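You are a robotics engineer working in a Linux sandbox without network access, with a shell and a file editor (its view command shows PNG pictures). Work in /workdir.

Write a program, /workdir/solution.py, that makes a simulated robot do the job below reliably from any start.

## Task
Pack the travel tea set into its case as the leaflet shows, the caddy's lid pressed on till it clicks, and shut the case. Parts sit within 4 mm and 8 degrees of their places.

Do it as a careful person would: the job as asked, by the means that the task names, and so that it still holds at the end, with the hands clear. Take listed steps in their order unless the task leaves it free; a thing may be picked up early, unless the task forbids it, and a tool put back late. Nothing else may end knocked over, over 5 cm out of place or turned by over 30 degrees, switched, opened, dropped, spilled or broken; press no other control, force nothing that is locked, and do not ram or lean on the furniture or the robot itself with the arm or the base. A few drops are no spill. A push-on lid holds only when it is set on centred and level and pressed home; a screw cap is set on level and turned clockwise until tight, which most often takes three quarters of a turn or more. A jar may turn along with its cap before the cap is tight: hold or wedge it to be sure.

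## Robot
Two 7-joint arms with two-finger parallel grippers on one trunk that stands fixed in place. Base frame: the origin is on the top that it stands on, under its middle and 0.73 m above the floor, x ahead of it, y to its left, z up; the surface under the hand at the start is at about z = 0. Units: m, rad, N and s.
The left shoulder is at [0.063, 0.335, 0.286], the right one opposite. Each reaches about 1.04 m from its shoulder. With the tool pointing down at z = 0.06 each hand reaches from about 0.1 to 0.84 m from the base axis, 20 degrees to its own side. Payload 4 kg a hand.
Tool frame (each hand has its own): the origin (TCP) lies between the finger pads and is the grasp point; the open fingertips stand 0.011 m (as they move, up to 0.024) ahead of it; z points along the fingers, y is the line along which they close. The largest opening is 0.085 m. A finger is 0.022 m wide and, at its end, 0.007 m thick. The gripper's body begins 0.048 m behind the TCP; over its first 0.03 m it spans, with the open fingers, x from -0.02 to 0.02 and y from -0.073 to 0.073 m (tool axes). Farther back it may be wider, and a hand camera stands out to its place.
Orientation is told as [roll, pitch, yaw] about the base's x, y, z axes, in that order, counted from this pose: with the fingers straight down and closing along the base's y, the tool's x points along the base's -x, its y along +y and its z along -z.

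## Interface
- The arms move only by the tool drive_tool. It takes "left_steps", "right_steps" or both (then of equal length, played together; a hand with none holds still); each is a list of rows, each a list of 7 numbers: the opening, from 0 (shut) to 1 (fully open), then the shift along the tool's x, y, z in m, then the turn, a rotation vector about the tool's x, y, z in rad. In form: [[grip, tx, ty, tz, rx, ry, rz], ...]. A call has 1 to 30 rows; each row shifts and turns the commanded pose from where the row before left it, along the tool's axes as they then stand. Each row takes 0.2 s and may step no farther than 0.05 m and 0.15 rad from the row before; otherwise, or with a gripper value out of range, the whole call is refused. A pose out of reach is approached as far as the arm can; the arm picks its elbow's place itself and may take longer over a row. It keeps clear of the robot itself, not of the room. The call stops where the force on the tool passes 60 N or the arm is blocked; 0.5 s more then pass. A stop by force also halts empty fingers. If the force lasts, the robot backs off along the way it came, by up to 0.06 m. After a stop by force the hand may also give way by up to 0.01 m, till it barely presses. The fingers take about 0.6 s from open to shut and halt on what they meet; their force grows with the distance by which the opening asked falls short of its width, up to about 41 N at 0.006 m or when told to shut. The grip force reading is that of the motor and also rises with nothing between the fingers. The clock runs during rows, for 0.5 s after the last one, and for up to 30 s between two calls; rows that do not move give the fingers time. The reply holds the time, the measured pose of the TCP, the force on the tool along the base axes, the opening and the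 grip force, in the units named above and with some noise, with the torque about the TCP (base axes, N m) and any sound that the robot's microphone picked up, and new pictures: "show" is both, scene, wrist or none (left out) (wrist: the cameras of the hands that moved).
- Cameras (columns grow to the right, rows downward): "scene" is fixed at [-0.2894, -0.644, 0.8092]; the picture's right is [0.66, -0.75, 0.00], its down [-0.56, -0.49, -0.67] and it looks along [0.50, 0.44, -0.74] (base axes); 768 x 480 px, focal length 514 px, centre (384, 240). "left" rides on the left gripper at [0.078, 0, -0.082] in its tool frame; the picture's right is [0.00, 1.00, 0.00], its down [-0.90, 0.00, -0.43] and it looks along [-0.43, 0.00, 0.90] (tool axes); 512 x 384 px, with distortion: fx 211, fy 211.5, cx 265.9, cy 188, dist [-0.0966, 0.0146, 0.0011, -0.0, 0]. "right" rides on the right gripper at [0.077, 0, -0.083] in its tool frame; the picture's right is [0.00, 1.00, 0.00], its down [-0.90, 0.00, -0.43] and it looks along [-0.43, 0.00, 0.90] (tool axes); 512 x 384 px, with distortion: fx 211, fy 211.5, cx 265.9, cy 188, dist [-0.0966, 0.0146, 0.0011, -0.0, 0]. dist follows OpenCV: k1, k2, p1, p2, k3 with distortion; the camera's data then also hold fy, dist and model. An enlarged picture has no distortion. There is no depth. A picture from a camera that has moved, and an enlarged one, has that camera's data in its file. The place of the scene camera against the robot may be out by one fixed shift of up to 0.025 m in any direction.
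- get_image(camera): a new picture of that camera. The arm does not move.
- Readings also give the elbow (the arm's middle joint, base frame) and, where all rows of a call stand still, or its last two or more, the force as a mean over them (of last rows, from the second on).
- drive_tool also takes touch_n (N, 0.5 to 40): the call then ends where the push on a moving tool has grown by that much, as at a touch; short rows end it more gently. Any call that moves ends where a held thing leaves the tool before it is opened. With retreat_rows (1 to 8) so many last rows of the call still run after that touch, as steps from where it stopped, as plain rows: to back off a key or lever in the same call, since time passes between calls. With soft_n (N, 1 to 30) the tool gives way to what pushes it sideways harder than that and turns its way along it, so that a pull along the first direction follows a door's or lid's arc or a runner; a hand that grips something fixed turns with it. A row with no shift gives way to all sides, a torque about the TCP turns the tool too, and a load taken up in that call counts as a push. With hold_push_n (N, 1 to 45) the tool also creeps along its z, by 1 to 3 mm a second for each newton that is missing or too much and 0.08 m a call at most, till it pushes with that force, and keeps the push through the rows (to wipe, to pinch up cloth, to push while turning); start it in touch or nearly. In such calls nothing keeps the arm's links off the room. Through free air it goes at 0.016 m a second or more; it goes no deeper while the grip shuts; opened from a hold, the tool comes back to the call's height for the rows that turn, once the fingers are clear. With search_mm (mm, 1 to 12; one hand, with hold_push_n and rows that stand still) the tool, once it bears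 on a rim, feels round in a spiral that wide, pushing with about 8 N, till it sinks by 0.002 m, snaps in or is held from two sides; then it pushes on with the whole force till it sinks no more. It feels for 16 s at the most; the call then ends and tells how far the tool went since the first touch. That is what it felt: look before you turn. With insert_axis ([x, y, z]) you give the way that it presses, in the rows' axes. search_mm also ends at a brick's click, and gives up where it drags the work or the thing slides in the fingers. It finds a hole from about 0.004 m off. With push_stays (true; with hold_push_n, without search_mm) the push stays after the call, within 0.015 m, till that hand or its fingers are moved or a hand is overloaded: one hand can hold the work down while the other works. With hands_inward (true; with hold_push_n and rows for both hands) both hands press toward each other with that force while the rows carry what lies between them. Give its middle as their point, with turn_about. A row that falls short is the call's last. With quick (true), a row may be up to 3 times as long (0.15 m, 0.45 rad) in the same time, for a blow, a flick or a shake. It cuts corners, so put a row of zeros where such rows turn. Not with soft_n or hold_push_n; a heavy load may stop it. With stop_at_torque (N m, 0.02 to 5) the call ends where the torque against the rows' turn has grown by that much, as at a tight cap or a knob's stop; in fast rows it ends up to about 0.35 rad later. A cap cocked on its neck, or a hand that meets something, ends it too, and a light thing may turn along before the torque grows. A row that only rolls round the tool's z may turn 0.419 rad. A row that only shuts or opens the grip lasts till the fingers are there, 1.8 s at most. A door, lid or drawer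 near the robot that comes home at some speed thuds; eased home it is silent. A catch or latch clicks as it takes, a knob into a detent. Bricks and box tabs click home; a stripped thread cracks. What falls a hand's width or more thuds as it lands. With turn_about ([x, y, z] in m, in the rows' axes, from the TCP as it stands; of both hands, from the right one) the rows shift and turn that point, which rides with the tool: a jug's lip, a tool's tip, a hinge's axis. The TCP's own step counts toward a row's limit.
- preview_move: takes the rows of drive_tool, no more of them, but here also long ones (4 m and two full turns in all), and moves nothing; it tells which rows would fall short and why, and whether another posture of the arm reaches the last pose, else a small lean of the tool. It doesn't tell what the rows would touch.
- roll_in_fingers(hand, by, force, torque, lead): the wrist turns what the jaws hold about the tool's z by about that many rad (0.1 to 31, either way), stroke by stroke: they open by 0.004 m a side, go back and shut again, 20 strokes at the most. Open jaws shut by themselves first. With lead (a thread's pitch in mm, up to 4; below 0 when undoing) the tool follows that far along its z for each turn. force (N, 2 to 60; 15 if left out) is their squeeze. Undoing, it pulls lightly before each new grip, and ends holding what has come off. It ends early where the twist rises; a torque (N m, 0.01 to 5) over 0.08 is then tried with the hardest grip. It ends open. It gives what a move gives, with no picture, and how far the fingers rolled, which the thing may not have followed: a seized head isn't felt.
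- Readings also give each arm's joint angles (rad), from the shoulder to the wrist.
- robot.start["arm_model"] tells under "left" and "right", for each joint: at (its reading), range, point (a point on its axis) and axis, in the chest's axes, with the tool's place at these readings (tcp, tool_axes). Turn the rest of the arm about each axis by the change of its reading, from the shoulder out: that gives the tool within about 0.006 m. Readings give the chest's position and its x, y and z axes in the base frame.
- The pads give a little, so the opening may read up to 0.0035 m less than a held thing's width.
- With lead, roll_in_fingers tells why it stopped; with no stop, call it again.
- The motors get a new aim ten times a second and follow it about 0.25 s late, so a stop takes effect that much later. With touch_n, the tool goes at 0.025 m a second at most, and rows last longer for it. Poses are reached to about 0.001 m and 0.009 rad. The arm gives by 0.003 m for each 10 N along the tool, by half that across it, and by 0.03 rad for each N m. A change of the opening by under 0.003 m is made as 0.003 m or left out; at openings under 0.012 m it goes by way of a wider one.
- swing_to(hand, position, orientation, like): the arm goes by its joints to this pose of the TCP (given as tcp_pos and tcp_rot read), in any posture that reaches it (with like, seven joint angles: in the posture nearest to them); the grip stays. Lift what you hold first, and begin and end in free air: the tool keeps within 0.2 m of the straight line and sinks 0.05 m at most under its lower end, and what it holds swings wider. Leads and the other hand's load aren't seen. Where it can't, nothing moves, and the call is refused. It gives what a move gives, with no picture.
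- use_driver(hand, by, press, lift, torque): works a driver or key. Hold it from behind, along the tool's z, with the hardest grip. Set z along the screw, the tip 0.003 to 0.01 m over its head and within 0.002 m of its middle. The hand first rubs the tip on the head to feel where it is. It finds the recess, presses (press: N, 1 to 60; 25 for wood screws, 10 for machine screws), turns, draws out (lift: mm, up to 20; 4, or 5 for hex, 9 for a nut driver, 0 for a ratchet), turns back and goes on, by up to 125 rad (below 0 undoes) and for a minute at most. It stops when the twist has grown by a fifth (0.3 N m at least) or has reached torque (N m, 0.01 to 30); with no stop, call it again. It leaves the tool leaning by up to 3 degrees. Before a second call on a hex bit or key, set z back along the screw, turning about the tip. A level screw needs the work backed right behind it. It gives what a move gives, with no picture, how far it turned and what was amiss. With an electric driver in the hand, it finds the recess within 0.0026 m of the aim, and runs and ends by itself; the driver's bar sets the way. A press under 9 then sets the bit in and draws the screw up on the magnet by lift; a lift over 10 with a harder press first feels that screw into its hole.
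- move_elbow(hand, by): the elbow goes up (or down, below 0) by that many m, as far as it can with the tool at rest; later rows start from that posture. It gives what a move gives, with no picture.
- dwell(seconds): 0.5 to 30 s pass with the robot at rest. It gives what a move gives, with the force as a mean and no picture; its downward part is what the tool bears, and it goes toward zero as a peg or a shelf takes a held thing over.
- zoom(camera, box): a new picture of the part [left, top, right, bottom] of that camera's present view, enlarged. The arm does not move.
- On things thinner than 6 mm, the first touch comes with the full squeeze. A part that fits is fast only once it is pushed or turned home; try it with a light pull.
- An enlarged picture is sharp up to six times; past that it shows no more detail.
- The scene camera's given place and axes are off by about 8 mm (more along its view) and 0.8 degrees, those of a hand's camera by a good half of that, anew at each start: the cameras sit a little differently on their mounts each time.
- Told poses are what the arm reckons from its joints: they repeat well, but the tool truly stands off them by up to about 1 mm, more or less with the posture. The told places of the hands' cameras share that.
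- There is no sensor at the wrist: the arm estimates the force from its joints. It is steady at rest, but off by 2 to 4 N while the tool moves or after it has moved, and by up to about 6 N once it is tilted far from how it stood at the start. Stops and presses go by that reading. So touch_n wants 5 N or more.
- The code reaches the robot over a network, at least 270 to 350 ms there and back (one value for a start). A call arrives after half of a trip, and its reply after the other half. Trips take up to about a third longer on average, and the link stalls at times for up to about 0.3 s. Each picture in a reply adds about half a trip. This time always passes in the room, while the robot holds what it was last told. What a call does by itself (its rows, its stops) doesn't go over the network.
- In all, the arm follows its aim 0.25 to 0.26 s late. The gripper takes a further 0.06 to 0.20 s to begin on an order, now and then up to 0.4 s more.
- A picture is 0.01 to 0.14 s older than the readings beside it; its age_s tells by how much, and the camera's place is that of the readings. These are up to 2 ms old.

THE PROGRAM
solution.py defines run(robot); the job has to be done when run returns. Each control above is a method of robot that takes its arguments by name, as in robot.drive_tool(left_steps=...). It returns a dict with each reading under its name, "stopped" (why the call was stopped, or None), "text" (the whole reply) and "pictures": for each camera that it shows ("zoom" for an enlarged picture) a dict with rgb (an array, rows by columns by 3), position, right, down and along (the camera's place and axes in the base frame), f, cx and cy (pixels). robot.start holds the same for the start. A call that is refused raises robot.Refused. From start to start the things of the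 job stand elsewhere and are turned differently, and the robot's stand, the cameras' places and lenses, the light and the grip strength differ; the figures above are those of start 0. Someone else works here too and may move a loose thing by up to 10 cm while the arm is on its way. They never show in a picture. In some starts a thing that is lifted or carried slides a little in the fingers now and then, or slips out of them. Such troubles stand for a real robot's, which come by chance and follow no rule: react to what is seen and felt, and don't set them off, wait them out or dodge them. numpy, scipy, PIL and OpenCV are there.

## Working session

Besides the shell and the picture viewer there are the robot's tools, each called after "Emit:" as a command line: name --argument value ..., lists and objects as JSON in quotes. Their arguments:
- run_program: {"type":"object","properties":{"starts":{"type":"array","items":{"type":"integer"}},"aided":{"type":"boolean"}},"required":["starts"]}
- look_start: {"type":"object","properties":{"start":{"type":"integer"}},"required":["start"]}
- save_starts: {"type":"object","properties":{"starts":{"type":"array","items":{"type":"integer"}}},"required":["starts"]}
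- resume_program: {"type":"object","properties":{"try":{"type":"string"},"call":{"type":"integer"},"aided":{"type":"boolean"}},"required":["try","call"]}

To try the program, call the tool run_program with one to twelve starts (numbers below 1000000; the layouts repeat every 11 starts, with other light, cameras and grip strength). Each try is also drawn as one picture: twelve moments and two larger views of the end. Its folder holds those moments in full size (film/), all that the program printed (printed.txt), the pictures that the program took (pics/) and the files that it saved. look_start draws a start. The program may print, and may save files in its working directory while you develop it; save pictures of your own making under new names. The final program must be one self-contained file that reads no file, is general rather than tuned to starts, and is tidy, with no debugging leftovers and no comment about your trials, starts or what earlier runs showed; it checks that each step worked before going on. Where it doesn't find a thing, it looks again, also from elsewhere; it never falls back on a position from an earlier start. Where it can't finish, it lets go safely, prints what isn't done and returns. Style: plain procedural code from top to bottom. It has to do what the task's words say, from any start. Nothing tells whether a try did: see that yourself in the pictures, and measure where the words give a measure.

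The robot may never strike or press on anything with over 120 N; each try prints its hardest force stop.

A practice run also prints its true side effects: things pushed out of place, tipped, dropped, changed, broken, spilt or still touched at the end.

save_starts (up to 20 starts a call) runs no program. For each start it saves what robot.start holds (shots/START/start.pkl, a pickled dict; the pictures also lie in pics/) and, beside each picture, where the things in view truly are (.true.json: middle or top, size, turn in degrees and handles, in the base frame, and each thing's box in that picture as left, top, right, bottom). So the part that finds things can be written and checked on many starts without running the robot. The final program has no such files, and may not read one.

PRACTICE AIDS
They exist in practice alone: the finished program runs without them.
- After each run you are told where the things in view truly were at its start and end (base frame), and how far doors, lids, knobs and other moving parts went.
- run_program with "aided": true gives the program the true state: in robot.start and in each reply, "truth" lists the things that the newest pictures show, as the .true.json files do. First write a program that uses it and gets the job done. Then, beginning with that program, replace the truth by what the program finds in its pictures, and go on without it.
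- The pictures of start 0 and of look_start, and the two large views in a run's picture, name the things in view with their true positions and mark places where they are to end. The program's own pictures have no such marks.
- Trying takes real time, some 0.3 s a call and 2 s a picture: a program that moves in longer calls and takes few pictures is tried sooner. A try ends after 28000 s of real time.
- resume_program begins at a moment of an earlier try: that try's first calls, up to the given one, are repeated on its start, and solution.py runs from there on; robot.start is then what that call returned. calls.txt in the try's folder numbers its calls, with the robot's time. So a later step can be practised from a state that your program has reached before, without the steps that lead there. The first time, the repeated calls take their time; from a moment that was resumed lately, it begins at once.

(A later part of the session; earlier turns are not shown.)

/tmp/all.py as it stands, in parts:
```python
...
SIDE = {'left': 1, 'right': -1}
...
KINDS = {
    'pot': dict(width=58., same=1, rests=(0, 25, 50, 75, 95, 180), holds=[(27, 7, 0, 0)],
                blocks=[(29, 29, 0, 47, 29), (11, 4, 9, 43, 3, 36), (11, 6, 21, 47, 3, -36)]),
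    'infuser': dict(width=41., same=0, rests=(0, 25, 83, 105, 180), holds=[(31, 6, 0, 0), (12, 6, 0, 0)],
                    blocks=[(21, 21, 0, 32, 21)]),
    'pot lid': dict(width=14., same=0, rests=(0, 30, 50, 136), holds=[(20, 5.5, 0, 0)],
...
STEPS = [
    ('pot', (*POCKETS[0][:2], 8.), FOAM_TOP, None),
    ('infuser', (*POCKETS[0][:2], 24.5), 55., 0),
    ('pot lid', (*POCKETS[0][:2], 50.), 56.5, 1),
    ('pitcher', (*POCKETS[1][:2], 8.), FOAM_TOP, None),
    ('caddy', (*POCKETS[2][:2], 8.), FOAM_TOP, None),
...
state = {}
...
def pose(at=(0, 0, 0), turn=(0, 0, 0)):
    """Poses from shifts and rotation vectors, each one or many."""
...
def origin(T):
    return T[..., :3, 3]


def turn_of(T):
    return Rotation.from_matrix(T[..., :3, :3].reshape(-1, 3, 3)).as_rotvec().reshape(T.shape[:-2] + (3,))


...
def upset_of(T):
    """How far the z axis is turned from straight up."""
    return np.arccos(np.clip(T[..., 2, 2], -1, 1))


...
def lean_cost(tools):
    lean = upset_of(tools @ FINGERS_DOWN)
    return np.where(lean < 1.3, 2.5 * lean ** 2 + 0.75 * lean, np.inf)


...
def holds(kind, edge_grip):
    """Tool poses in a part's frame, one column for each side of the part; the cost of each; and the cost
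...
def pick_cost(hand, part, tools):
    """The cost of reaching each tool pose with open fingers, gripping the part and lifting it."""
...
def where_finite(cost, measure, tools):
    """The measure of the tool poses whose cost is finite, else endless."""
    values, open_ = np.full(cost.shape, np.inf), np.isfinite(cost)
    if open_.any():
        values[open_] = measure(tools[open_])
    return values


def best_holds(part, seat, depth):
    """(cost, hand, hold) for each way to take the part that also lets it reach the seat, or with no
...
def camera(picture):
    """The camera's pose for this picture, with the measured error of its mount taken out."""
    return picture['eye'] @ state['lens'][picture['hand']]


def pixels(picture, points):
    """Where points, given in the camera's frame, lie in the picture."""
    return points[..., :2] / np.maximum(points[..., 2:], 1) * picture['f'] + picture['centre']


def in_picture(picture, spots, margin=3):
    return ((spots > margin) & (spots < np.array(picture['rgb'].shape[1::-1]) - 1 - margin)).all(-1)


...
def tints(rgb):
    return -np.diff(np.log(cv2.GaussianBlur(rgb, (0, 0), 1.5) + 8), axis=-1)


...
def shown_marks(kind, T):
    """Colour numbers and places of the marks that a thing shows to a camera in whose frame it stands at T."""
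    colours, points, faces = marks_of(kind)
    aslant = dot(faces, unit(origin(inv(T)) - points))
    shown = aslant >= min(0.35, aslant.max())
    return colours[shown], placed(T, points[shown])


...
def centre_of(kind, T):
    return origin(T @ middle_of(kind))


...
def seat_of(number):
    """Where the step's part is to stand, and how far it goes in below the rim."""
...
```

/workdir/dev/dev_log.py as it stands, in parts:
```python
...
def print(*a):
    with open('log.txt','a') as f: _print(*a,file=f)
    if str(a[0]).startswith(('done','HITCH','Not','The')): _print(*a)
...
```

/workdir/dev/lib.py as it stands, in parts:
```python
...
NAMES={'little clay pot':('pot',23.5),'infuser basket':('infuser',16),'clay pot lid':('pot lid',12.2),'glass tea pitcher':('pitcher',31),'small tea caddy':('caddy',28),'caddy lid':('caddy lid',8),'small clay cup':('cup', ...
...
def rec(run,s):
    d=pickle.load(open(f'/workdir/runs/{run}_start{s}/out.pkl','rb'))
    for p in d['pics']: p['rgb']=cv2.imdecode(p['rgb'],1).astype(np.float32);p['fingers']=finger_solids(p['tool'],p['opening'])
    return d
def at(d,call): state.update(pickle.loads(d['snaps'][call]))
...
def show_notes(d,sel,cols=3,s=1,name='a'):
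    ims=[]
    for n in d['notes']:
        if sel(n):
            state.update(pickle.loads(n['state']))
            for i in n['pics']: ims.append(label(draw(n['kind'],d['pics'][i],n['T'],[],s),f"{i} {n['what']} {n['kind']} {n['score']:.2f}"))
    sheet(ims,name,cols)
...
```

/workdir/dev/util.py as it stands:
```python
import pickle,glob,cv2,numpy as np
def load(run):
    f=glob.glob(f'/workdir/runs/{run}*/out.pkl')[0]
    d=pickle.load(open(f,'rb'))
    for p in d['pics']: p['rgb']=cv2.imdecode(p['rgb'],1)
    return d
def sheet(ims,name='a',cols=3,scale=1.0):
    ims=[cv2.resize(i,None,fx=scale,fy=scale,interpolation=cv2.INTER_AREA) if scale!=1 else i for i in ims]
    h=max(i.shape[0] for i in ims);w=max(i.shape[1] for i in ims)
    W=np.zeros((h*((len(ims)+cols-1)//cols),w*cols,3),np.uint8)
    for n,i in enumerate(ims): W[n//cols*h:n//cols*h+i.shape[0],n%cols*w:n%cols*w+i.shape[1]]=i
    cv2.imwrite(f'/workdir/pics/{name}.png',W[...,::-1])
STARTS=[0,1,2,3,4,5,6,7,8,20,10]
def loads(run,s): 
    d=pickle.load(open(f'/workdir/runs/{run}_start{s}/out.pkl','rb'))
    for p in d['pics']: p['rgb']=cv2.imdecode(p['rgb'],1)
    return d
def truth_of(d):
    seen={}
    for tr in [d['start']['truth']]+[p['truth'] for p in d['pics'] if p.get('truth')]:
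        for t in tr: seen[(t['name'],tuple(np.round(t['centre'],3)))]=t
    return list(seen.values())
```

Emit:
run_program --starts '[55,56,57,58,59,60,61,62,63,64,65]' --aided true

```text
start 55: the program ran to its end; ended at 875 s after 459 calls; force stops 0; side effects: none; picture: runs/027_start55/film.png
truly, at the start (base frame, m): travel tea case middle [0.215, -0.223, 0.015], turned -89.0 degrees; little clay pot middle [0.243, -0.021, 0.026], turned -72.0 degrees; infuser basket middle [0.236, 0.199, 0.024], turned 61.0 degrees; clay pot lid middle [0.224, 0.098, 0.02], turned 51.0 degrees; glass tea pitcher middle [0.317, -0.427, 0.039], turned -33.0 degrees; small tea caddy middle [0.351, -0.539, 0.036], turned 72.0 degrees; small clay cup middle [0.126, 0.178, 0.024], turned 92.0 degrees; small clay cup middle [0.136, 0.087, 0.024], turned 168.0 degrees; small clay cup middle [0.157, -0.458, 0.024], turned -19.0 degrees; small clay cup middle [0.228, -0.43, 0.024], turned -90.0 degrees; bamboo tea scoop middle [0.104, -0.551, 0.013], turned 69.0 degrees; caddy lid middle [0.231, -0.585, 0.016], turned -130.0 degrees; travel tea case lid middle [0.351, -0.222, 0.093], turned to 108.0 degrees (shut 0.0, open 108.0); tea set leaflet middle [0.487, 0.171, 0.133], turned -90.0 degrees; first tea set board middle [0.233, 0.11, 0.004], turned -90.0 degrees; second tea set board middle [0.233, -0.5, 0.004], turned -90.0 degrees
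truly, at the end (base frame, m): travel tea case middle [0.216, -0.225, 0.015], turned -89.0 degrees; little clay pot middle [0.241, -0.155, 0.032], turned -89.0 degrees; infuser basket middle [0.241, -0.153, 0.041], turned 4.0 degrees; clay pot lid middle [0.241, -0.153, 0.062], turned 68.0 degrees; glass tea pitcher middle [0.246, -0.25, 0.039], turned -89.0 degrees; small tea caddy middle [0.246, -0.319, 0.036], turned 22.0 degrees; small clay cup middle [0.174, -0.213, 0.024], turned -40.0 degrees; small clay cup middle [0.172, -0.136, 0.024], turned -176.0 degrees; small clay cup middle [0.174, -0.212, 0.034], turned 107.0 degrees; small clay cup middle [0.173, -0.136, 0.034], turned -57.0 degrees; second tea set board middle [0.233, -0.5, 0.004], turned -90.0 degrees
truly, parts that move: travel tea case lid turns from 0 (shut) to 108 (open) degrees: 108 at the start, -0 to 108 on the way, -0 at the end
done 11 None True t 875.2 calls 459 pics 113

start 56: the program ran to its end; ended at 810 s after 431 calls; force stops 0; side effects: none; picture: runs/027_start56/film.png
truly, at the start (base frame, m): travel tea case middle [0.236, -0.112, 0.015], turned 177.0 degrees; little clay pot middle [0.378, 0.175, 0.032], turned -54.0 degrees; infuser basket middle [0.388, 0.349, 0.024], turned 136.0 degrees; clay pot lid middle [0.285, 0.128, 0.012], turned -72.0 degrees; glass tea pitcher middle [0.363, -0.29, 0.039], turned -90.0 degrees; small tea caddy middle [0.181, -0.351, 0.036], turned 154.0 degrees; small clay cup middle [0.219, 0.354, 0.024], turned -155.0 degrees; small clay cup middle [0.177, 0.114, 0.016], turned -15.0 degrees; small clay cup middle [0.195, -0.28, 0.024], turned -90.0 degrees; small clay cup middle [0.278, -0.28, 0.024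], turned -90.0 degrees; bamboo tea scoop middle [0.231, -0.442, 0.016], turned -9.0 degrees; caddy lid middle [0.364, -0.419, 0.016], turned -89.0 degrees; travel tea case lid middle [0.23, -0.248, 0.093], turned to 108.0 degrees (shut 0.0, open 108.0); tea set leaflet middle [0.557, 0.262, 0.133], turned -87.0 degrees; second tea set board middle [0.283, -0.35, 0.004], turned -90.0 degrees; first tea set board middle [0.283, 0.26, 0.004], turned -90.0 degrees
truly, at the end (base frame, m): travel tea case middle [0.235, -0.112, 0.015], turned 177.0 degrees; little clay pot middle [0.304, -0.142, 0.032], turned 178.0 degrees; infuser basket middle [0.305, -0.143, 0.041], turned 87.0 degrees; clay pot lid middle [0.304, -0.142, 0.062], turned -60.0 degrees; glass tea pitcher middle [0.208, -0.138, 0.039], turned 179.0 degrees; small clay cup middle [0.252, -0.071, 0.024], turned -42.0 degrees; small clay cup middle [0.329, -0.075, 0.024], turned -47.0 degrees; caddy lid middle [0.141, -0.137, 0.06], turned -1.0 degrees
truly, parts that move: travel tea case lid turns from 0 (shut) to 108 (open) degrees: 108 at the start, -0 to 108 on the way, -0 at the end
HITCH #318 the cup is not where it was
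done 11 None True t 809.5 calls 431 pics 119

start 57: the program ran to its end; ended at 846 s after 427 calls; force stops 0; side effects: none; picture: runs/027_start57/film.png
truly, at the start (base frame, m): travel tea case middle [0.309, -0.123, 0.015], turned -163.0 degrees; little clay pot middle [0.381, 0.195, 0.032], turned -18.0 degrees; infuser basket middle [0.407, 0.301, 0.024], turned -147.0 degrees; clay pot lid middle [0.276, 0.191, 0.02], turned -59.0 degrees; glass tea pitcher middle [0.413, -0.34, 0.039], turned -90.0 degrees; small tea caddy middle [0.4, -0.418, 0.036], turned 175.0 degrees; small clay cup middle [0.291, 0.305, 0.024], turned -124.0 degrees; small clay cup middle [0.233, 0.087, 0.02], turned -19.0 degrees; small clay cup middle [0.245, -0.33, 0.024], turned -90.0 degrees; small clay cup middle [0.334, -0.306, 0.024], turned 15.0 degrees; bamboo tea scoop middle [0.201, -0.425, 0.013], turned -110.0 degrees; caddy lid middle [0.327, -0.492, 0.016], turned 51.0 degrees; travel tea case lid middle [0.349, -0.253, 0.093], turned to 108.0 degrees (shut 0.0, open 108.0); tea set leaflet middle [0.613, 0.278, 0.133], turned -87.0 degrees; first tea set board middle [0.337, 0.211, 0.004], turned -88.0 degrees; second tea set board middle [0.333, -0.4, 0.004], turned -90.0 degrees
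truly, at the end (base frame, m): travel tea case middle [0.307, -0.126, 0.015], turned -163.0 degrees; little clay pot middle [0.382, -0.13, 0.032], turned -163.0 degrees; infuser basket middle [0.384, -0.13, 0.041], turned 171.0 degrees; clay pot lid middle [0.384, -0.13, 0.062], turned -27.0 degrees; small clay cup middle [0.38, -0.06, 0.024], turned -162.0 degrees; small clay cup middle [0.308, -0.082, 0.024], turned -36.0 degrees
truly, parts that move: travel tea case lid turns from 0 (shut) to 108 (open) degrees: 108 at the start, -0 to 108 on the way, -0 at the end
HITCH #365 the scoop could not be gripped
done 11 None True t 846.3 calls 427 pics 111

start 58: the program ran to its end; ended at 797 s after 425 calls; force stops 0; side effects: none; picture: runs/027_start58/film.png
truly, at the start (base frame, m): travel tea case middle [0.263, -0.236, 0.015], turned -88.0 degrees; little clay pot middle [0.169, 0.093, 0.032], turned -175.0 degrees; infuser basket middle [0.363, 0.227, 0.02], turned -169.0 degrees; clay pot lid middle [0.281, -0.037, 0.012], turned 166.0 degrees; glass tea pitcher middle [0.195, -0.41, 0.039], turned 88.0 degrees; small tea caddy middle [0.394, -0.531, 0.036], turned -101.0 degrees; small clay cup middle [0.257, 0.213, 0.024], turned 152.0 degrees; small clay cup middle [0.375, -0.037, 0.016], turned -157.0 degrees; small clay cup middle [0.195, -0.489, 0.024], turned 138.0 degrees; small clay cup middle [0.28, -0.469, 0.024], turned -56.0 degrees; bamboo tea scoop middle [0.287, -0.614, 0.014], turned 96.0 degrees; caddy lid middle [0.155, -0.578, 0.014], turned 126.0 degrees; travel tea case lid middle [0.398, -0.232, 0.093], turned to 108.0 degrees (shut 0.0, open 108.0); tea set leaflet middle [0.551, 0.041, 0.133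], turned -87.0 degrees; first tea set board middle [0.283, 0.11, 0.004], turned -90.0 degrees; second tea set board middle [0.283, -0.5, 0.004], turned -90.0 degrees
truly, at the end (base frame, m): travel tea case middle [0.26, -0.237, 0.015], turned -88.0 degrees; little clay pot middle [0.283, -0.165, 0.032], turned -87.0 degrees; infuser basket middle [0.283, -0.164, 0.041], turned 38.0 degrees; clay pot lid middle [0.283, -0.164, 0.062], turned -177.0 degrees; glass tea pitcher middle [0.289, -0.261, 0.039], turned -90.0 degrees; small tea caddy middle [0.292, -0.33, 0.036], turned -85.0 degrees; small clay cup middle [0.214, -0.149, 0.024], turned 92.0 degrees; small clay cup middle [0.217, -0.224, 0.024], turned 163.0 degrees; small clay cup middle [0.214, -0.148, 0.034], turned 5.0 degrees; second tea set board middle [0.283, -0.5, 0.004], turned -90.0 degrees
truly, parts that move: travel tea case lid turns from 0 (shut) to 108 (open) degrees: 108 at the start, -0 to 108 on the way, -0 at the end
HITCH #170 a part slipped out of the fingers
done 11 None True t 796.8 calls 425 pics 109

start 59: the program ran to its end; ended at 758 s after 422 calls; force stops 0; side effects: none; picture: runs/027_start59/film.png
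truly, at the start (base frame, m): travel tea case middle [0.291, -0.235, 0.015], turned -87.0 degrees; little clay pot middle [0.423, 0.125, 0.032], turned -104.0 degrees; infuser basket middle [0.46, 0.217, 0.024], turned -3.0 degrees; clay pot lid middle [0.248, 0.014, 0.02], turned -148.0 degrees; glass tea pitcher middle [0.428, -0.417, 0.039], turned 162.0 degrees; small tea caddy middle [0.397, -0.619, 0.033], turned 103.0 degrees; small clay cup middle [0.246, 0.142, 0.024], turned 144.0 degrees; small clay cup middle [0.341, -0.036, 0.016], turned -83.0 degrees; small clay cup middle [0.245, -0.43, 0.024], turned -90.0 degrees; small clay cup middle [0.314, -0.449, 0.024], turned 176.0 degrees; bamboo tea scoop middle [0.214, -0.596, 0.016], turned -71.0 degrees; caddy lid middle [0.289, -0.574, 0.016], turned 92.0 degrees; travel tea case lid middle [0.426, -0.228, 0.093], turned to 108.0 degrees (shut 0.0, open 108.0); second tea set board middle [0.333, -0.5, 0.004], turned -90.0 degrees; first tea set board middle [0.352, 0.114, 0.004], turned -88.0 degrees; tea set leaflet middle [0.605, 0.176, 0.133], turned -87.0 degrees
truly, at the end (base frame, m): travel tea case middle [0.288, -0.234, 0.015], turned -87.0 degrees; little clay pot middle [0.31, -0.161, 0.032], turned -87.0 degrees; infuser basket middle [0.31, -0.159, 0.041], turned -57.0 degrees; clay pot lid middle [0.31, -0.159, 0.062], turned 168.0 degrees; glass tea pitcher middle [0.319, -0.258, 0.039], turned -86.0 degrees; small tea caddy middle [0.322, -0.325, 0.036], turned 108.0 degrees; small clay cup middle [0.241, -0.146, 0.024], turned 103.0 degrees; small clay cup middle [0.246, -0.221, 0.024], turned -107.0 degrees; small clay cup middle [0.245, -0.222, 0.034], turned -51.0 degrees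; small clay cup middle [0.24, -0.146, 0.034], turned -120.0 degrees; caddy lid middle [0.322, -0.325, 0.06], turned 93.0 degrees; second tea set board middle [0.333, -0.5, 0.004], turned -90.0 degrees
truly, parts that move: travel tea case lid turns from 0 (shut) to 108 (open) degrees: 108 at the start, -0 to 108 on the way, -0 at the end
done 11 None True t 757.5 calls 422 pics 111

start 60: the program ran to its end; ended at 752 s after 400 calls; force stops 0; side effects: none; picture: runs/027_start60/film.png
truly, at the start (base frame, m): travel tea case middle [0.253, -0.17, 0.015], turned -179.0 degrees; little clay pot middle [0.214, 0.024, 0.032], turned -71.0 degrees; infuser basket middle [0.332, 0.197, 0.024], turned 136.0 degrees; clay pot lid middle [0.316, -0.037, 0.012], turned -36.0 degrees; glass tea pitcher middle [0.313, -0.44, 0.039], turned -90.0 degrees; small tea caddy middle [0.365, -0.53, 0.033], turned 167.0 degrees; small clay cup middle [0.158, 0.157, 0.024], turned 93.0 degrees; small clay cup middle [0.111, -0.017, 0.016], turned 124.0 degrees; small clay cup middle [0.145, -0.43, 0.024], turned -90.0 degrees; small clay cup middle [0.228, -0.43, 0.024], turned -90.0 degrees; bamboo tea scoop middle [0.213, -0.518, 0.016], turned 15.0 degrees; caddy lid middle [0.286, -0.604, 0.016], turned 34.0 degrees; tea set leaflet middle [0.491, 0.097, 0.133], turned -92.0 degrees; second tea set board middle [0.233, -0.5, 0.004], turned -90.0 degrees
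truly, at the end (base frame, m): travel tea case middle [0.253, -0.17, 0.015], turned -179.0 degrees; infuser basket middle [0.326, -0.195, 0.041], turned 92.0 degrees; clay pot lid middle [0.326, -0.195, 0.062], turned -49.0 degrees; small tea caddy middle [0.16, -0.201, 0.036], turned -9.0 degrees; second tea set board middle [0.233, -0.5, 0.004], turned -90.0 degrees
truly, parts that move: travel tea case lid turns from 0 (shut) to 108 (open) degrees: 108 at the start, -0 to 108 on the way, -0 at the end
done 11 None True t 752.1 calls 400 pics 109

start 61: the program ran to its end; ended at 813 s after 437 calls; force stops 0; side effects: none; picture: runs/027_start61/film.png
truly, at the start (base frame, m): travel tea case middle [0.277, -0.19, 0.015], turned 172.0 degrees; little clay pot middle [0.271, 0.181, 0.032], turned 91.0 degrees; infuser basket middle [0.415, 0.262, 0.02], turned 175.0 degrees; clay pot lid middle [0.281, 0.011, 0.012], turned 114.0 degrees; glass tea pitcher middle [0.363, -0.39, 0.039], turned -90.0 degrees; small tea caddy middle [0.281, -0.465, 0.036], turned 94.0 degrees; small clay cup middle [0.333, 0.277, 0.021], turned -85.0 degrees; small clay cup middle [0.198, 0.086, 0.024], turned 4.0 degrees; small clay cup middle [0.199, -0.359, 0.024], turned -107.0 degrees; small clay cup middle [0.278, -0.38, 0.024], turned -90.0 degrees; bamboo tea scoop middle [0.174, -0.46, 0.016], turned -163.0 degrees; caddy lid middle [0.278, -0.536, 0.016], turned 59.0 degrees; tea set leaflet middle [0.545, 0.182, 0.133], turned -90.0 degrees; travel tea case lid middle [0.259, -0.324, 0.093], turned to 108.0 degrees (shut 0.0, open 108.0); second tea set board middle [0.283, -0.45, 0.004], turned -90.0 degrees; first tea set board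 middle [0.283, 0.16, 0.004], turned -90.0 degrees
truly, at the end (base frame, m): travel tea case middle [0.275, -0.191, 0.015], turned 172.0 degrees; little clay pot middle [0.342, -0.227, 0.032], turned 172.0 degrees; infuser basket middle [0.343, -0.227, 0.041], turned 111.0 degrees; clay pot lid middle [0.343, -0.227, 0.062], turned 53.0 degrees; glass tea pitcher middle [0.246, -0.216, 0.039], turned 171.0 degrees; small clay cup middle [0.295, -0.151, 0.024], turned 131.0 degrees; second tea set board middle [0.283, -0.45, 0.004], turned -90.0 degrees
truly, parts that move: travel tea case lid turns from 0 (shut) to 108 (open) degrees: 108 at the start, -0 to 108 on the way, -0 at the end
done 11 None True t 813.0 calls 437 pics 115

start 62: the program ran to its end; ended at 806 s after 432 calls; force stops 0; side effects: none; picture: runs/027_start62/film.png
truly, at the start (base frame, m): travel tea case middle [0.32, -0.122, 0.015], turned -168.0 degrees; little clay pot middle [0.409, 0.14, 0.032], turned 90.0 degrees; infuser basket middle [0.449, 0.31, 0.024], turned -171.0 degrees; clay pot lid middle [0.328, 0.22, 0.02], turned -90.0 degrees; glass tea pitcher middle [0.418, -0.358, 0.039], turned -23.0 degrees; small tea caddy middle [0.343, -0.422, 0.036], turned 79.0 degrees; small clay cup middle [0.372, 0.324, 0.021], turned 28.0 degrees; small clay cup middle [0.235, 0.199, 0.024], turned -164.0 degrees; small clay cup middle [0.245, -0.33, 0.024], turned -90.0 degrees; small clay cup middle [0.33, -0.349, 0.024], turned -100.0 degrees; bamboo tea scoop middle [0.271, -0.496, 0.016], turned 88.0 degrees; caddy lid middle [0.34, -0.503, 0.016], turned 66.0 degrees; tea set leaflet middle [0.616, 0.193, 0.133], turned -87.0 degrees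; travel tea case lid middle [0.349, -0.255, 0.093], turned to 108.0 degrees (shut 0.0, open 108.0); first tea set board middle [0.333, 0.21, 0.004], turned -90.0 degrees; second tea set board middle [0.333, -0.4, 0.004], turned -90.0 degrees
truly, at the end (base frame, m): travel tea case middle [0.32, -0.122, 0.015], turned -168.0 degrees; little clay pot middle [0.394, -0.134, 0.032], turned -168.0 degrees; infuser basket middle [0.395, -0.133, 0.041], turned 142.0 degrees; clay pot lid middle [0.394, -0.133, 0.062], turned -167.0 degrees; small clay cup middle [0.399, -0.063, 0.034], turned -120.0 degrees; small clay cup middle [0.399, -0.063, 0.024], turned -166.0 degrees
truly, parts that move: travel tea case lid turns from 0 (shut) to 108 (open) degrees: 108 at the start, -0 to 108 on the way, -0 at the end
done 11 None True t 805.7 calls 432 pics 118

start 63: the program ran to its end; ended at 825 s after 420 calls; force stops 0; side effects: none; picture: runs/027_start63/film.png
truly, at the start (base frame, m): travel tea case middle [0.471, -0.329, 0.015], turned 110.0 degrees; little clay pot middle [0.308, -0.028, 0.024], turned 161.0 degrees; infuser basket middle [0.244, 0.2, 0.024], turned -90.0 degrees; clay pot lid middle [0.148, 0.124, 0.02], turned -16.0 degrees; glass tea pitcher middle [0.324, -0.519, 0.039], turned -146.0 degrees; small tea caddy middle [0.318, -0.737, 0.028], turned 84.0 degrees; small clay cup middle [0.113, 0.224, 0.016], turned 129.0 degrees; small clay cup middle [0.182, 0.004, 0.024], turned -21.0 degrees; small clay cup middle [0.155, -0.472, 0.024], turned -94.0 degrees; small clay cup middle [0.26, -0.5, 0.024], turned -178.0 degrees; caddy lid middle [0.222, -0.624, 0.016], turned -139.0 degrees; travel tea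 case lid middle [0.343, -0.376, 0.093], turned to 108.0 degrees (shut 0.0, open 108.0); tea set leaflet middle [0.5, 0.171, 0.133], turned -89.0 degrees; second tea set board middle [0.245, -0.569, 0.004], turned -96.0 degrees; first tea set board middle [0.234, 0.108, 0.004], turned -82.0 degrees
truly, at the end (base frame, m): travel tea case middle [0.471, -0.332, 0.015], turned 110.0 degrees; little clay pot middle [0.471, -0.408, 0.032], turned 110.0 degrees; second tea set board middle [0.245, -0.569, 0.004], turned -96.0 degrees
truly, parts that move: travel tea case lid turns from 0 (shut) to 108 (open) degrees: 108 at the start, -0 to 108 on the way, -0 at the end
HITCH #100 the pot is not where it was
done 11 None True t 824.3 calls 420 pics 110

start 64: the program ran to its end; ended at 759 s after 418 calls; force stops 0; side effects: none; picture: runs/027_start64/film.png
truly, at the start (base frame, m): travel tea case middle [0.282, -0.137, 0.015], turned -92.0 degrees; little clay pot middle [0.409, 0.235, 0.032], turned 174.0 degrees; infuser basket middle [0.461, 0.329, 0.021], turned -70.0 degrees; clay pot lid middle [0.217, 0.067, 0.012], turned -53.0 degrees; glass tea pitcher middle [0.422, -0.341, 0.039], turned -86.0 degrees; small tea caddy middle [0.433, -0.491, 0.036], turned 169.0 degrees; small clay cup middle [0.271, 0.328, 0.021], turned -76.0 degrees; small clay cup middle [0.249, 0.225, 0.024], turned 141.0 degrees; small clay cup middle [0.254, -0.343, 0.024], turned -86.0 degrees; small clay cup middle [0.349, -0.357, 0.024], turned 146.0 degrees; bamboo tea scoop middle [0.266, -0.49, 0.016], turned -93.0 degrees; caddy lid middle [0.354, -0.468, 0.016], turned -64.0 degrees; travel tea case lid middle [0.418, -0.142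, 0.093], turned to 108.0 degrees (shut 0.0, open 108.0); second tea set board middle [0.346, -0.407, 0.004], turned -86.0 degrees; tea set leaflet middle [0.625, 0.256, 0.133], turned -92.0 degrees; first tea set board middle [0.337, 0.214, 0.004], turned -89.0 degrees
truly, at the end (base frame, m): travel tea case middle [0.283, -0.137, 0.015], turned -92.0 degrees; little clay pot middle [0.312, -0.067, 0.032], turned -92.0 degrees; infuser basket middle [0.311, -0.067, 0.041], turned -92.0 degrees; clay pot lid middle [0.311, -0.067, 0.062], turned -85.0 degrees; small clay cup middle [0.241, -0.121, 0.034], turned -89.0 degrees; small clay cup middle [0.244, -0.046, 0.024], turned 123.0 degrees; small clay cup middle [0.244, -0.046, 0.034], turned -101.0 degrees; small clay cup middle [0.241, -0.121, 0.024], turned -157.0 degrees
truly, parts that move: travel tea case lid turns from 0 (shut) to 108 (open) degrees: 108 at the start, -0 to 108 on the way, -0 at the end
done 11 None True t 758.7 calls 418 pics 108

start 65: the program ran to its end; ended at 816 s after 461 calls; force stops 0; side effects: none; picture: runs/027_start65/film.png
truly, at the start (base frame, m): travel tea case middle [0.282, -0.237, 0.015], turned -82.0 degrees; little clay pot middle [0.277, -0.032, 0.024], turned 96.0 degrees; infuser basket middle [0.436, 0.156, 0.024], turned -134.0 degrees; clay pot lid middle [0.416, 0.004, 0.02], turned 124.0 degrees; glass tea pitcher middle [0.413, -0.44, 0.039], turned -90.0 degrees; small tea caddy middle [0.31, -0.595, 0.036], turned -123.0 degrees; small clay cup middle [0.267, 0.145, 0.024], turned -16.0 degrees; small clay cup middle [0.241, 0.068, 0.024], turned 96.0 degrees; small clay cup middle [0.232, -0.466, 0.024],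 turned 173.0 degrees; small clay cup middle [0.328, -0.43, 0.024], turned -90.0 degrees; bamboo tea scoop middle [0.205, -0.583, 0.014], turned 53.0 degrees; caddy lid middle [0.431, -0.573, 0.016], turned 172.0 degrees; travel tea case lid middle [0.416, -0.219, 0.093], turned to 108.0 degrees (shut 0.0, open 108.0); second tea set board middle [0.333, -0.5, 0.004], turned -90.0 degrees; first tea set board middle [0.341, 0.107, 0.004], turned -92.0 degrees; tea set leaflet middle [0.61, 0.13, 0.133], turned -90.0 degrees
truly, at the end (base frame, m): travel tea case middle [0.278, -0.237, 0.015], turned -82.0 degrees; little clay pot middle [0.295, -0.163, 0.032], turned -82.0 degrees; infuser basket middle [0.294, -0.161, 0.041], turned -172.0 degrees; clay pot lid middle [0.294, -0.162, 0.062], turned 87.0 degrees; glass tea pitcher middle [0.31, -0.259, 0.039], turned -82.0 degrees; small clay cup middle [0.224, -0.153, 0.024], turned -52.0 degrees; small clay cup middle [0.235, -0.229, 0.024], turned 103.0 degrees; small clay cup middle [0.235, -0.229, 0.034], turned -123.0 degrees; small clay cup middle [0.224, -0.153, 0.034], turned -22.0 degrees; caddy lid middle [0.318, -0.327, 0.06], turned 167.0 degrees; second tea set board middle [0.333, -0.5, 0.004], turned -90.0 degrees
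truly, parts that move: travel tea case lid turns from 0 (shut) to 108 (open) degrees: 108 at the start, -0 to 108 on the way, -0 at the end
HITCH #208 the caddy lid could not be gripped
HITCH #361 there is no way to take the scoop
done 11 None True t 815.7 calls 461 pics 114
```

```bash
cd /workdir/dev; export OMP_NUM_THREADS=1; cat > chk.py <<'E'
# true seat errors from the last truth that showed each part (aided runs)
from lib import *
run=sys.argv[1]
for s in sys.argv[2:]:
    d=pickle.load(open(f'/workdir/runs/{run}_start{s}/out.pkl','rb'));best={}
    for p in d['pics']:
        tr=p['truth'] or [];c=[t for t in tr if t['name']=='travel tea case']
        if not c: continue
        C=pose(np.array(c[0]['centre'])*[1e3,1e3,0],Z*np.radians(c[0]['yaw']))
        for t in tr:
            if t['name'] in NAMES:
                k,h=NAMES[t['name']];l=origin(inv(C)@pose(np.array(t['centre'])*1e3))-h*Z
                for n,st in enumerate(STEPS):
                    if st[0]==k and norm(l-st[1])<(4.6 if k=='cup' else 12):
                        yaw=(t['yaw']-c[0]['yaw']+90)%180-90 if k=='scoop' else (t['yaw']-c[0]['yaw']+180)%360-180 if KINDS[k]['same'] else 0
                        best[n]=(norm(l-st[1]),t.get('tilt',0),yaw)
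    print(s,' '.join('%.1f/%d/%d'%best[n] if n in best else '--' for n in range(11)))
E
python chk.py 027 55 56 57 58 59 60 61 62 63 64 65; for a in "56 318" "57 365" "63 100" "65 208" "65 361" "58 170"; do set -- $a; echo "== $a"; grep -B5 -A5 "HITCH #$2" ../runs/027_start$1/log.txt | cut -c1-140; done
```

```text
55 2.8/0/0 0.9/0/0 0.8/0/0 1.1/0/0 0.5/0/0 0.5/0/0 0.9/0/0 1.5/0/0 0.9/0/0 0.8/0/0 0.9/0/0
56 1.9/0/1 1.3/0/0 1.8/0/0 1.2/0/2 2.0/0/0 2.0/0/0 1.6/0/0 0.6/0/0 1.0/0/0 1.3/0/0 2.1/0/0
57 1.9/0/0 0.5/0/0 0.3/0/0 1.0/0/-1 0.9/0/0 0.9/0/0 1.2/0/0 0.4/0/0 1.4/0/0 1.3/0/0 1.5/0/0
58 1.5/0/1 1.0/0/0 0.9/0/0 1.0/0/-2 0.2/0/0 0.2/0/0 1.4/0/0 0.9/0/0 1.4/0/0 1.1/0/0 1.4/0/0
59 1.0/0/0 1.6/0/0 1.5/0/0 1.2/0/1 1.5/0/0 1.5/0/0 0.6/0/0 1.1/0/0 1.8/0/0 0.9/0/0 1.4/0/1
60 1.4/0/0 0.6/0/0 0.3/0/0 1.4/0/0 1.0/0/0 1.0/0/0 2.3/0/0 1.2/0/0 2.9/0/0 0.8/0/0 1.6/0/0
61 1.1/0/0 0.5/0/0 0.3/0/0 0.7/0/-1 1.0/0/0 1.0/0/0 1.5/0/0 0.7/0/0 1.5/0/0 1.4/0/0 0.8/0/0
62 2.6/0/0 1.3/0/0 2.2/0/0 0.9/0/0 1.1/0/0 1.1/0/0 0.9/0/0 1.4/0/0 1.1/0/0 1.6/0/0 0.6/0/0
63 1.1/0/0 0.5/0/0 1.1/0/0 0.8/0/1 0.4/0/0 0.4/0/0 0.6/0/0 1.1/0/0 1.7/0/0 1.3/0/0 1.6/0/0
64 1.4/0/0 1.7/0/0 1.6/0/0 0.6/0/0 0.2/0/0 0.2/0/0 0.8/0/0 0.9/0/0 1.1/0/0 1.1/0/0 1.0/0/0
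65 1.6/0/0 0.9/0/0 0.3/0/0 0.4/0/0 1.6/0/0 1.6/0/0 0.4/0/0 0.4/0/0 0.8/0/0 0.8/0/0 1.1/0/0
== 56 318
LOWER #310 cup drop 0.0 left 1.4 False [ 0.3 -0.3  1.4] [-1.2  2.   1.8]
   measure cup #314 pic [90] [-0.3 -0.3  0.6] [-0.2 -0.3 -0.6] score 0.90 shown 0.92
SEATED cup [-0.4 -0.3  0.6] [-0.2 -0.3 -0. ]
FETCH cup right 6.8 40 40
   again cup #318 pic [91] [ 3.3  5.2 -1.3] [-0.8 -9.1 -0. ] score 0.16 shown 1.00
HITCH #318 the cup is not where it was
OFF 2.7373516496442423 0.008399899860646189 [-0.02 -0.3  -0.16  2.17  0.03  1.09 -1.42]
VIEW right [ 290. -305.  292.] [ 280. -320.   30.] 49 ['cup']
   found? cup #323 pic [93] [ 360.5 -324.7    8.7] [-0.  -0.1 -0. ] score 0.89 shown 0.90
FETCH cup right 2.7 24 24
   again cup #325 pic [94] [-0.1  0.1  0.2] [-0.3  0.1  0. ] score 0.81 shown 1.00
== 57 365
   measure cup #356 pic [91] [ 0.5 -0.2  0.3] [-0.2 -0.2 -0.2] score 0.81 shown 0.65
SEATED cup [ 0.5 -0.2  0.3] [-0.2 -0.2  0. ]
FETCH scoop right 7.5 39 32
   again scoop #361 pic [92] [ 1.3 -0.8 -0.2] [-3.7  0.4  0.4] score 0.72 shown 1.00
   measure scoop #364 pic [93] [-1.1  0.   0.8] [ 0.9 -0.9  1.3] score 0.27 shown 1.00
HITCH #365 the scoop could not be gripped
VIEW right [ 163. -386.  338.] [ 200. -440.   30.] 61 ['scoop']
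   found? scoop #368 pic [95] [ 145.7 -426.     0.6] [ 1.7  1.3 91.5] score 0.81 shown 0.77
FETCH scoop right 6.4 32 32
   again scoop #370 pic [96] [ 0.  -0.4  0.3] [-1.9  0.5  0.1] score 0.80 shown 1.00
   measure scoop #373 pic [97] [ 0.6 -0.3 -0.6] [-0.2 -0.3 -0.1] score 0.80 shown 1.00
== 63 100
   found? pot lid #95 pic [37] [148.8 123.6   6.4] [-0.3 -0.1 -0.6] score 0.89 shown 0.83
   found? cup #96 pic [38] [114.9 222.6   2.5] [ 0.1 -0.  -1.5] score 0.89 shown 0.72
   found? infuser #97 pic [39] [245.8 199.6   8.6] [ 0.2  0.1 -0. ] score 0.88 shown 0.67
FETCH pot right 2.4 1 0
   again pot #100 pic [40] [-2.7 -4.4 12.2] [-8.3 -0.6 -2.5] score 0.05 shown 1.00
HITCH #100 the pot is not where it was
VIEW right [276. -74. 382.] [320. -40.  30.] 74 ['pot']
   found? pot #103 pic [42] [245.1 -57.5   0.6] [  0.1   0.5 153.7] score 0.84 shown 0.75
FETCH pot right 2.8 0 0
   again pot #105 pic [43] [ 0.1 -0.1 -0.1] [-0.2  0.1  0.1] score 0.87 shown 1.00
   measure pot #108 pic [44] [ 0.  -0.2  0.1] [-0.3 -0.   0. ] score 0.89 shown 1.00
== 65 208
   measure caddy #201 pic [57] [-0.  -0.1 -0.3] [-0.1  0.3  0. ] score 0.94 shown 0.87
SEATED caddy [ 0.1 -0.  -0.3] [-0.1  0.3 -0. ]
FETCH caddy lid right 2.9 2 0
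   again caddy lid #204 pic [58] [-1.7  2.2  2.4] [1.3 1.  0. ] score 0.85 shown 1.00
   measure caddy lid #207 pic [59] [-0.6 -1.5 -1.8] [-0.4  0.4 -0. ] score 0.13 shown 1.00
HITCH #208 the caddy lid could not be gripped
VIEW right [ 456. -466.  402.] [ 440. -560.   30.] 80 ['caddy lid']
   found? caddy lid #211 pic [61] [ 398.7 -500.4    7.8] [6.1 6.3 0.2] score 0.86 shown 0.86
FETCH caddy lid right 2.7 1 8
   again caddy lid #213 pic [62] [ 1.2 -1.2  0.6] [-8.2 -9.5 -0. ] score 0.85 shown 1.00
FETCH caddy lid right 2.4 4 8
== 65 361
   case case #351 pic [88, 89] [-0.   0.2  0.1] [ 0.1  0.  -0. ] score 0.90 shown 0.66
   measure cup #351 pic [88] [ 0.1 -0.6  0. ] [-0. -0.  0.] score 0.90 shown 0.45
LOWER #357 cup drop 0.0 left 3.4 False [-0.  -0.1  3.4] [-1.5 -0.4 10.7]
   measure cup #361 pic [90] [-0.5 -0.4  0.6] [-0.1  0.  -0.1] score 0.92 shown 0.70
SEATED cup [-0.5 -0.4  0.6] [-0.1  0.   0. ]
HITCH #361 there is no way to take the scoop
VIEW right [ 170. -399.  359.] [ 240. -400.   30.] 51 ['scoop']
   found? scoop #366 pic [92] [ 206.4 -583.3    0.4] [-3.2 -7.4 52.2] score 0.71 shown 0.74
FETCH scoop right 10.6 38 32
   again scoop #370 pic [93] [ 2.3 -0.2  6.9] [-4.7 -2.  -0.1] score 0.76 shown 1.00
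   measure scoop #373 pic [94] [ 0.1  0.2 -0.3] [ 0.  -0.2  0.1] score 0.79 shown 1.00
== 58 170
UNWIND #158 0.94 9 [ 0.79 -0.12  0.85  2.    0.1   1.23 -0.24] [-0.15 -0.06  0.    1.98  0.    1.22 -0.11]
SWUNG TO (np.float64(0.7055337289247727), np.float64(0.004938287438594773)) [-0.04 -0.07  0.1   1.99  0.01  1.22 -0.12] [-0.15 -0.06  0.    
FETCH pitcher right 4.2 32 32
   again pitcher #164 pic [54] [1.1 1.6 0.3] [0.4 0.2 0.3] score 0.63 shown 1.00
   measure pitcher #167 pic [55] [ 0.3 -0.4  0.2] [ 0.  -0.   0.1] score 0.76 shown 1.00
HITCH #170 a part slipped out of the fingers
VIEW right [ 186. -475.  335.] [ 200. -440.   30.] 74 ['pitcher']
   measure cup #172 pic [56] [-1.  -0.8  0.7] [ 0.  -0.1 -0.1] score 0.63 shown 1.00
   measure cup #172 pic [56] [-0.9  0.3  0.3] [ 0.2  0.2 -0. ] score 0.61 shown 1.00
   measure caddy lid #172 pic [56] [-2.  -0.9 -0.4] [-1.3  0.   0.5] score 0.84 shown 1.00
   found? pitcher #173 pic [57] [ 196.5 -416.8    7.8] [-0.  0. 92.] score 0.73 shown 0.56
```

```bash
cd /workdir/dev; export OMP_NUM_THREADS=1; grep "scoop" ../runs/027_start65/log.txt | cut -c1-130; cat > t34.py <<'E'
from lib import *
d=rec('027',65)
for call_ in (360,367,371):
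    at(d,call_)
    ps=[p for p in state['parts'] if p['kind']=='scoop']
    if not ps: continue
    p=ps[0];seat,depth=seat_of(10)
    print(call_,origin(p['pose']),np.degrees(turn_of(p['pose'])),np.degrees(upset_of(p['pose'])))
    tools,own,sd=holds('scoop',False)
    for h in SIDE:
        c=where_finite(own+lean_cost(p['pose']@tools),lambda T:pick_cost(h,p,T),p['pose']@tools)
        print(h,np.isfinite(c).sum(),c.min())
    print([round(w[0],1) for w in best_holds(p,seat,depth)[:5]],[round(w[0],1) for w in best_holds(p,None,0)[:5]])
show_notes(d,lambda n:n['kind']=='scoop' and n['what'] in('found?','again'),3)
E
python t34.py
```

```text
VIEW left [ 163. -151.  354.] [ 200. -280.   30.] 117 ['pot', 'infuser', 'pot lid', 'pitcher', 'caddy', 'caddy lid', 'cup', 'scoop
   found? scoop #58 pic [17] [ 258.5 -403.4   13. ] [-27.    0.5  -0.3] score 0.56 shown 0.39
HITCH #361 there is no way to take the scoop
VIEW right [ 170. -399.  359.] [ 240. -400.   30.] 51 ['scoop']
   found? scoop #366 pic [92] [ 206.4 -583.3    0.4] [-3.2 -7.4 52.2] score 0.71 shown 0.74
FETCH scoop right 10.6 38 32
   again scoop #370 pic [93] [ 2.3 -0.2  6.9] [-4.7 -2.  -0.1] score 0.76 shown 1.00
   measure scoop #373 pic [94] [ 0.1  0.2 -0.3] [ 0.  -0.2  0.1] score 0.79 shown 1.00
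   load scoop #377 pic [95] [-0.2  1.1  0.2] [2.8 0.2 0.8] score 0.84 shown 0.96
   load scoop #379 pic [96] [ 0.4 -0.8 -0.3] [-1.9 -0.3 -0.1] score 0.82 shown 0.96
FETCH scoop left 5.0 24 24
   again scoop #391 pic [97] [-2.  -1.8 -0.1] [-2.9 -0.7 -0.3] score 0.75 shown 1.00
   measure scoop #394 pic [98] [-0.1  0.9 -0.6] [ 2.5 -1.  -0. ] score 0.74 shown 1.00
   load scoop #399 pic [99] [-1.   0.4  0.9] [ 1.4 -0.7  0.3] score 0.79 shown 0.92
LOWER #406 scoop drop 2.0 left 1.6 False [-0.1 -0.8  3.6] [1.8 0.3 0.2]
   load scoop #410 pic [101] [ 0.7 -0.9 -0.1] [-0.9  0.8 -0.4] score 0.75 shown 1.00
LOWER #417 scoop drop 1.0 left 0.9 False [0.1 0.4 1.9] [-0.8  0.4  1.6]
   measure scoop #421 pic [103] [ 0.6 -0.8 -0.1] [-0.1 -0.   0. ] score 0.75 shown 1.00
SEATED scoop [ 0.6 -0.8 -0.1] [-0.1 -0.   0. ]
   measure scoop #429 pic [110] [-0.3 -1.9 -1.2] [-1.   0.7 -0.3] score 0.75 shown 0.89
SEATED scoop [-0.2 -1.7 -1.2] [-1.   0.7 -0.3]
360 [ 258.46 -403.4    13.01] [-27.04   0.5   -0.26] 27.046787113075382
left 0 inf
right 0 inf
[] []
367 [ 206.44 -583.26    0.44] [-3.17 -7.42 52.22] 7.796290137839009
left 0 inf
right 44 1.8441309517621947
[np.float64(10.6), np.float64(11.8), np.float64(12.4), np.float64(12.7), np.float64(12.9)] [np.float64(6.7), np.float64(6.8), np.float64(7.5), np.float64(7.9), np.float64(7.9)]
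371 [ 207.05 -581.64    7.51] [ -6.62 -11.45  51.89] 12.773901110324015
left 7 2.1808074035708866
right 96 0.3893062255100999
[np.float64(7.8), np.float64(9.1), np.float64(9.7), np.float64(10.9), np.float64(11.4)] [np.float64(2.2), np.float64(2.6), np.float64(3.4), np.float64(4.3), np.float64(5.5)]
```

View /workdir/pics/a.png

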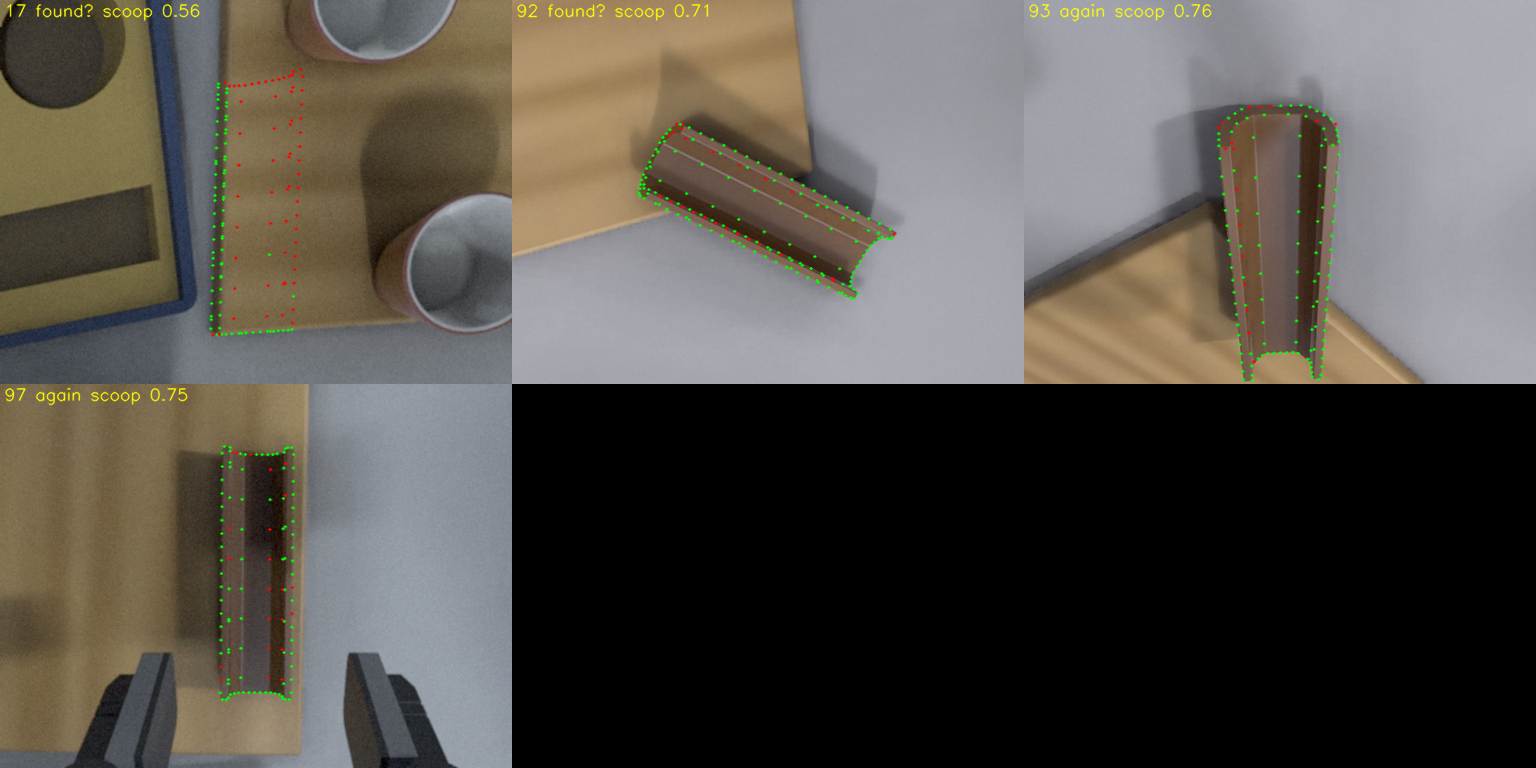

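```bash
cd /workdir/dev; export OMP_NUM_THREADS=1; cat > t35.py <<'E'
from lib import *
R={};C={}
for run,ss in (('023',range(33,43)),('025',(44,45,46,47,48,49)),('026',(44,46,47,49,50)),('027',range(55,66))):
 for s in ss:
  d=rec(run,s)
  for n in d['notes']:
    if n['what'] in('found?','again'):
        st=pickle.loads(n['state']);state.update(st);p=d['pics'][n['pics'][0]]
        if n['what']=='found?' and st['missed'][1]: continue
        k=n['kind'];tr=[t for t in p['truth'] or [] if NAMES.get(t['name'],'x')[0]==k]
        ok=any(norm(np.array(t['centre'])*1e3-centre_of(k,n['T']))<12 for t in tr)
        R.setdefault((k,n['what'],ok),[]).append(round(float(n['score']),2))
        if k=='scoop' and (ok or n['score']>0.4):
            col,pts=shown_marks(k,inv(camera(p))@n['T']);u=pixels(p,pts);o=in_picture(p,u);u=u[o].astype(int)
            t=(tints(p['rgb'])-state['white'][p['hand']])[u[:,1],u[:,0]]
            C.setdefault(ok,[]).append(np.r_[np.percentile(t[:,0],[25,50,75]),np.percentile(t[:,1],[25,50,75])])
for k in sorted(R): v=sorted(R[k]);print(k,len(v),v[:5] if k[2] else v[-5:])
for k in C: print(k,len(C[k]));print(np.percentile(C[k],[0,10,50,90,100],axis=0))
E
python t35.py
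```

```text
('caddy', 'again', True) 31 [0.71, 0.75, 0.78, 0.79, 0.8]
('caddy', 'found?', True) 32 [0.66, 0.67, 0.79, 0.79, 0.8]
('caddy lid', 'again', False) 2 [0.75, 0.81]
('caddy lid', 'again', True) 57 [0.51, 0.53, 0.55, 0.57, 0.61]
('caddy lid', 'found?', True) 33 [0.66, 0.77, 0.81, 0.82, 0.84]
('cup', 'again', False) 1 [0.16]
('cup', 'again', True) 94 [0.6, 0.67, 0.74, 0.78, 0.78]
('cup', 'found?', False) 18 [0.27, 0.27, 0.28, 0.28, 0.29]
('cup', 'found?', True) 135 [0.41, 0.64, 0.66, 0.69, 0.69]
('infuser', 'again', False) 2 [0.25, 0.76]
('infuser', 'again', True) 42 [0.68, 0.78, 0.81, 0.81, 0.82]
('infuser', 'found?', False) 27 [0.36, 0.38, 0.39, 0.44, 0.5]
('infuser', 'found?', True) 33 [0.71, 0.74, 0.78, 0.79, 0.8]
('pitcher', 'again', False) 18 [0.47, 0.48, 0.51, 0.52, 0.63]
('pitcher', 'again', True) 51 [0.45, 0.47, 0.52, 0.57, 0.58]
('pitcher', 'found?', False) 46 [0.43, 0.44, 0.44, 0.46, 0.46]
('pitcher', 'found?', True) 32 [0.57, 0.7, 0.72, 0.72, 0.73]
('pot', 'again', False) 2 [0.05, 0.1]
('pot', 'again', True) 43 [0.74, 0.74, 0.78, 0.78, 0.78]
('pot', 'found?', True) 35 [0.66, 0.71, 0.76, 0.76, 0.77]
('pot lid', 'again', False) 1 [0.52]
('pot lid', 'again', True) 41 [0.14, 0.61, 0.71, 0.74, 0.78]
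('pot lid', 'found?', False) 6 [0.62, 0.75, 0.77, 0.78, 0.78]
('pot lid', 'found?', True) 34 [0.52, 0.69, 0.71, 0.74, 0.74]
('scoop', 'again', True) 29 [0.7, 0.72, 0.72, 0.73, 0.73]
('scoop', 'found?', False) 169 [0.49, 0.5, 0.51, 0.53, 0.56]
('scoop', 'found?', True) 38 [0.15, 0.15, 0.47, 0.59, 0.64]
True 67
[[0.14 0.26 0.32 0.07 0.18 0.24]
 [0.26 0.31 0.37 0.21 0.28 0.38]
 [0.35 0.37 0.42 0.37 0.42 0.49]
 [0.38 0.4  0.46 0.46 0.5  0.55]
 [0.4  0.41 0.51 0.54 0.55 0.6 ]]
False 48
[[0.18 0.19 0.2  0.27 0.32 0.36]
 [0.19 0.2  0.22 0.32 0.34 0.36]
 [0.21 0.22 0.23 0.37 0.4  0.43]
 [0.24 0.26 0.27 0.45 0.47 0.5 ]
 [0.25 0.27 0.28 0.49 0.5  0.53]]
```

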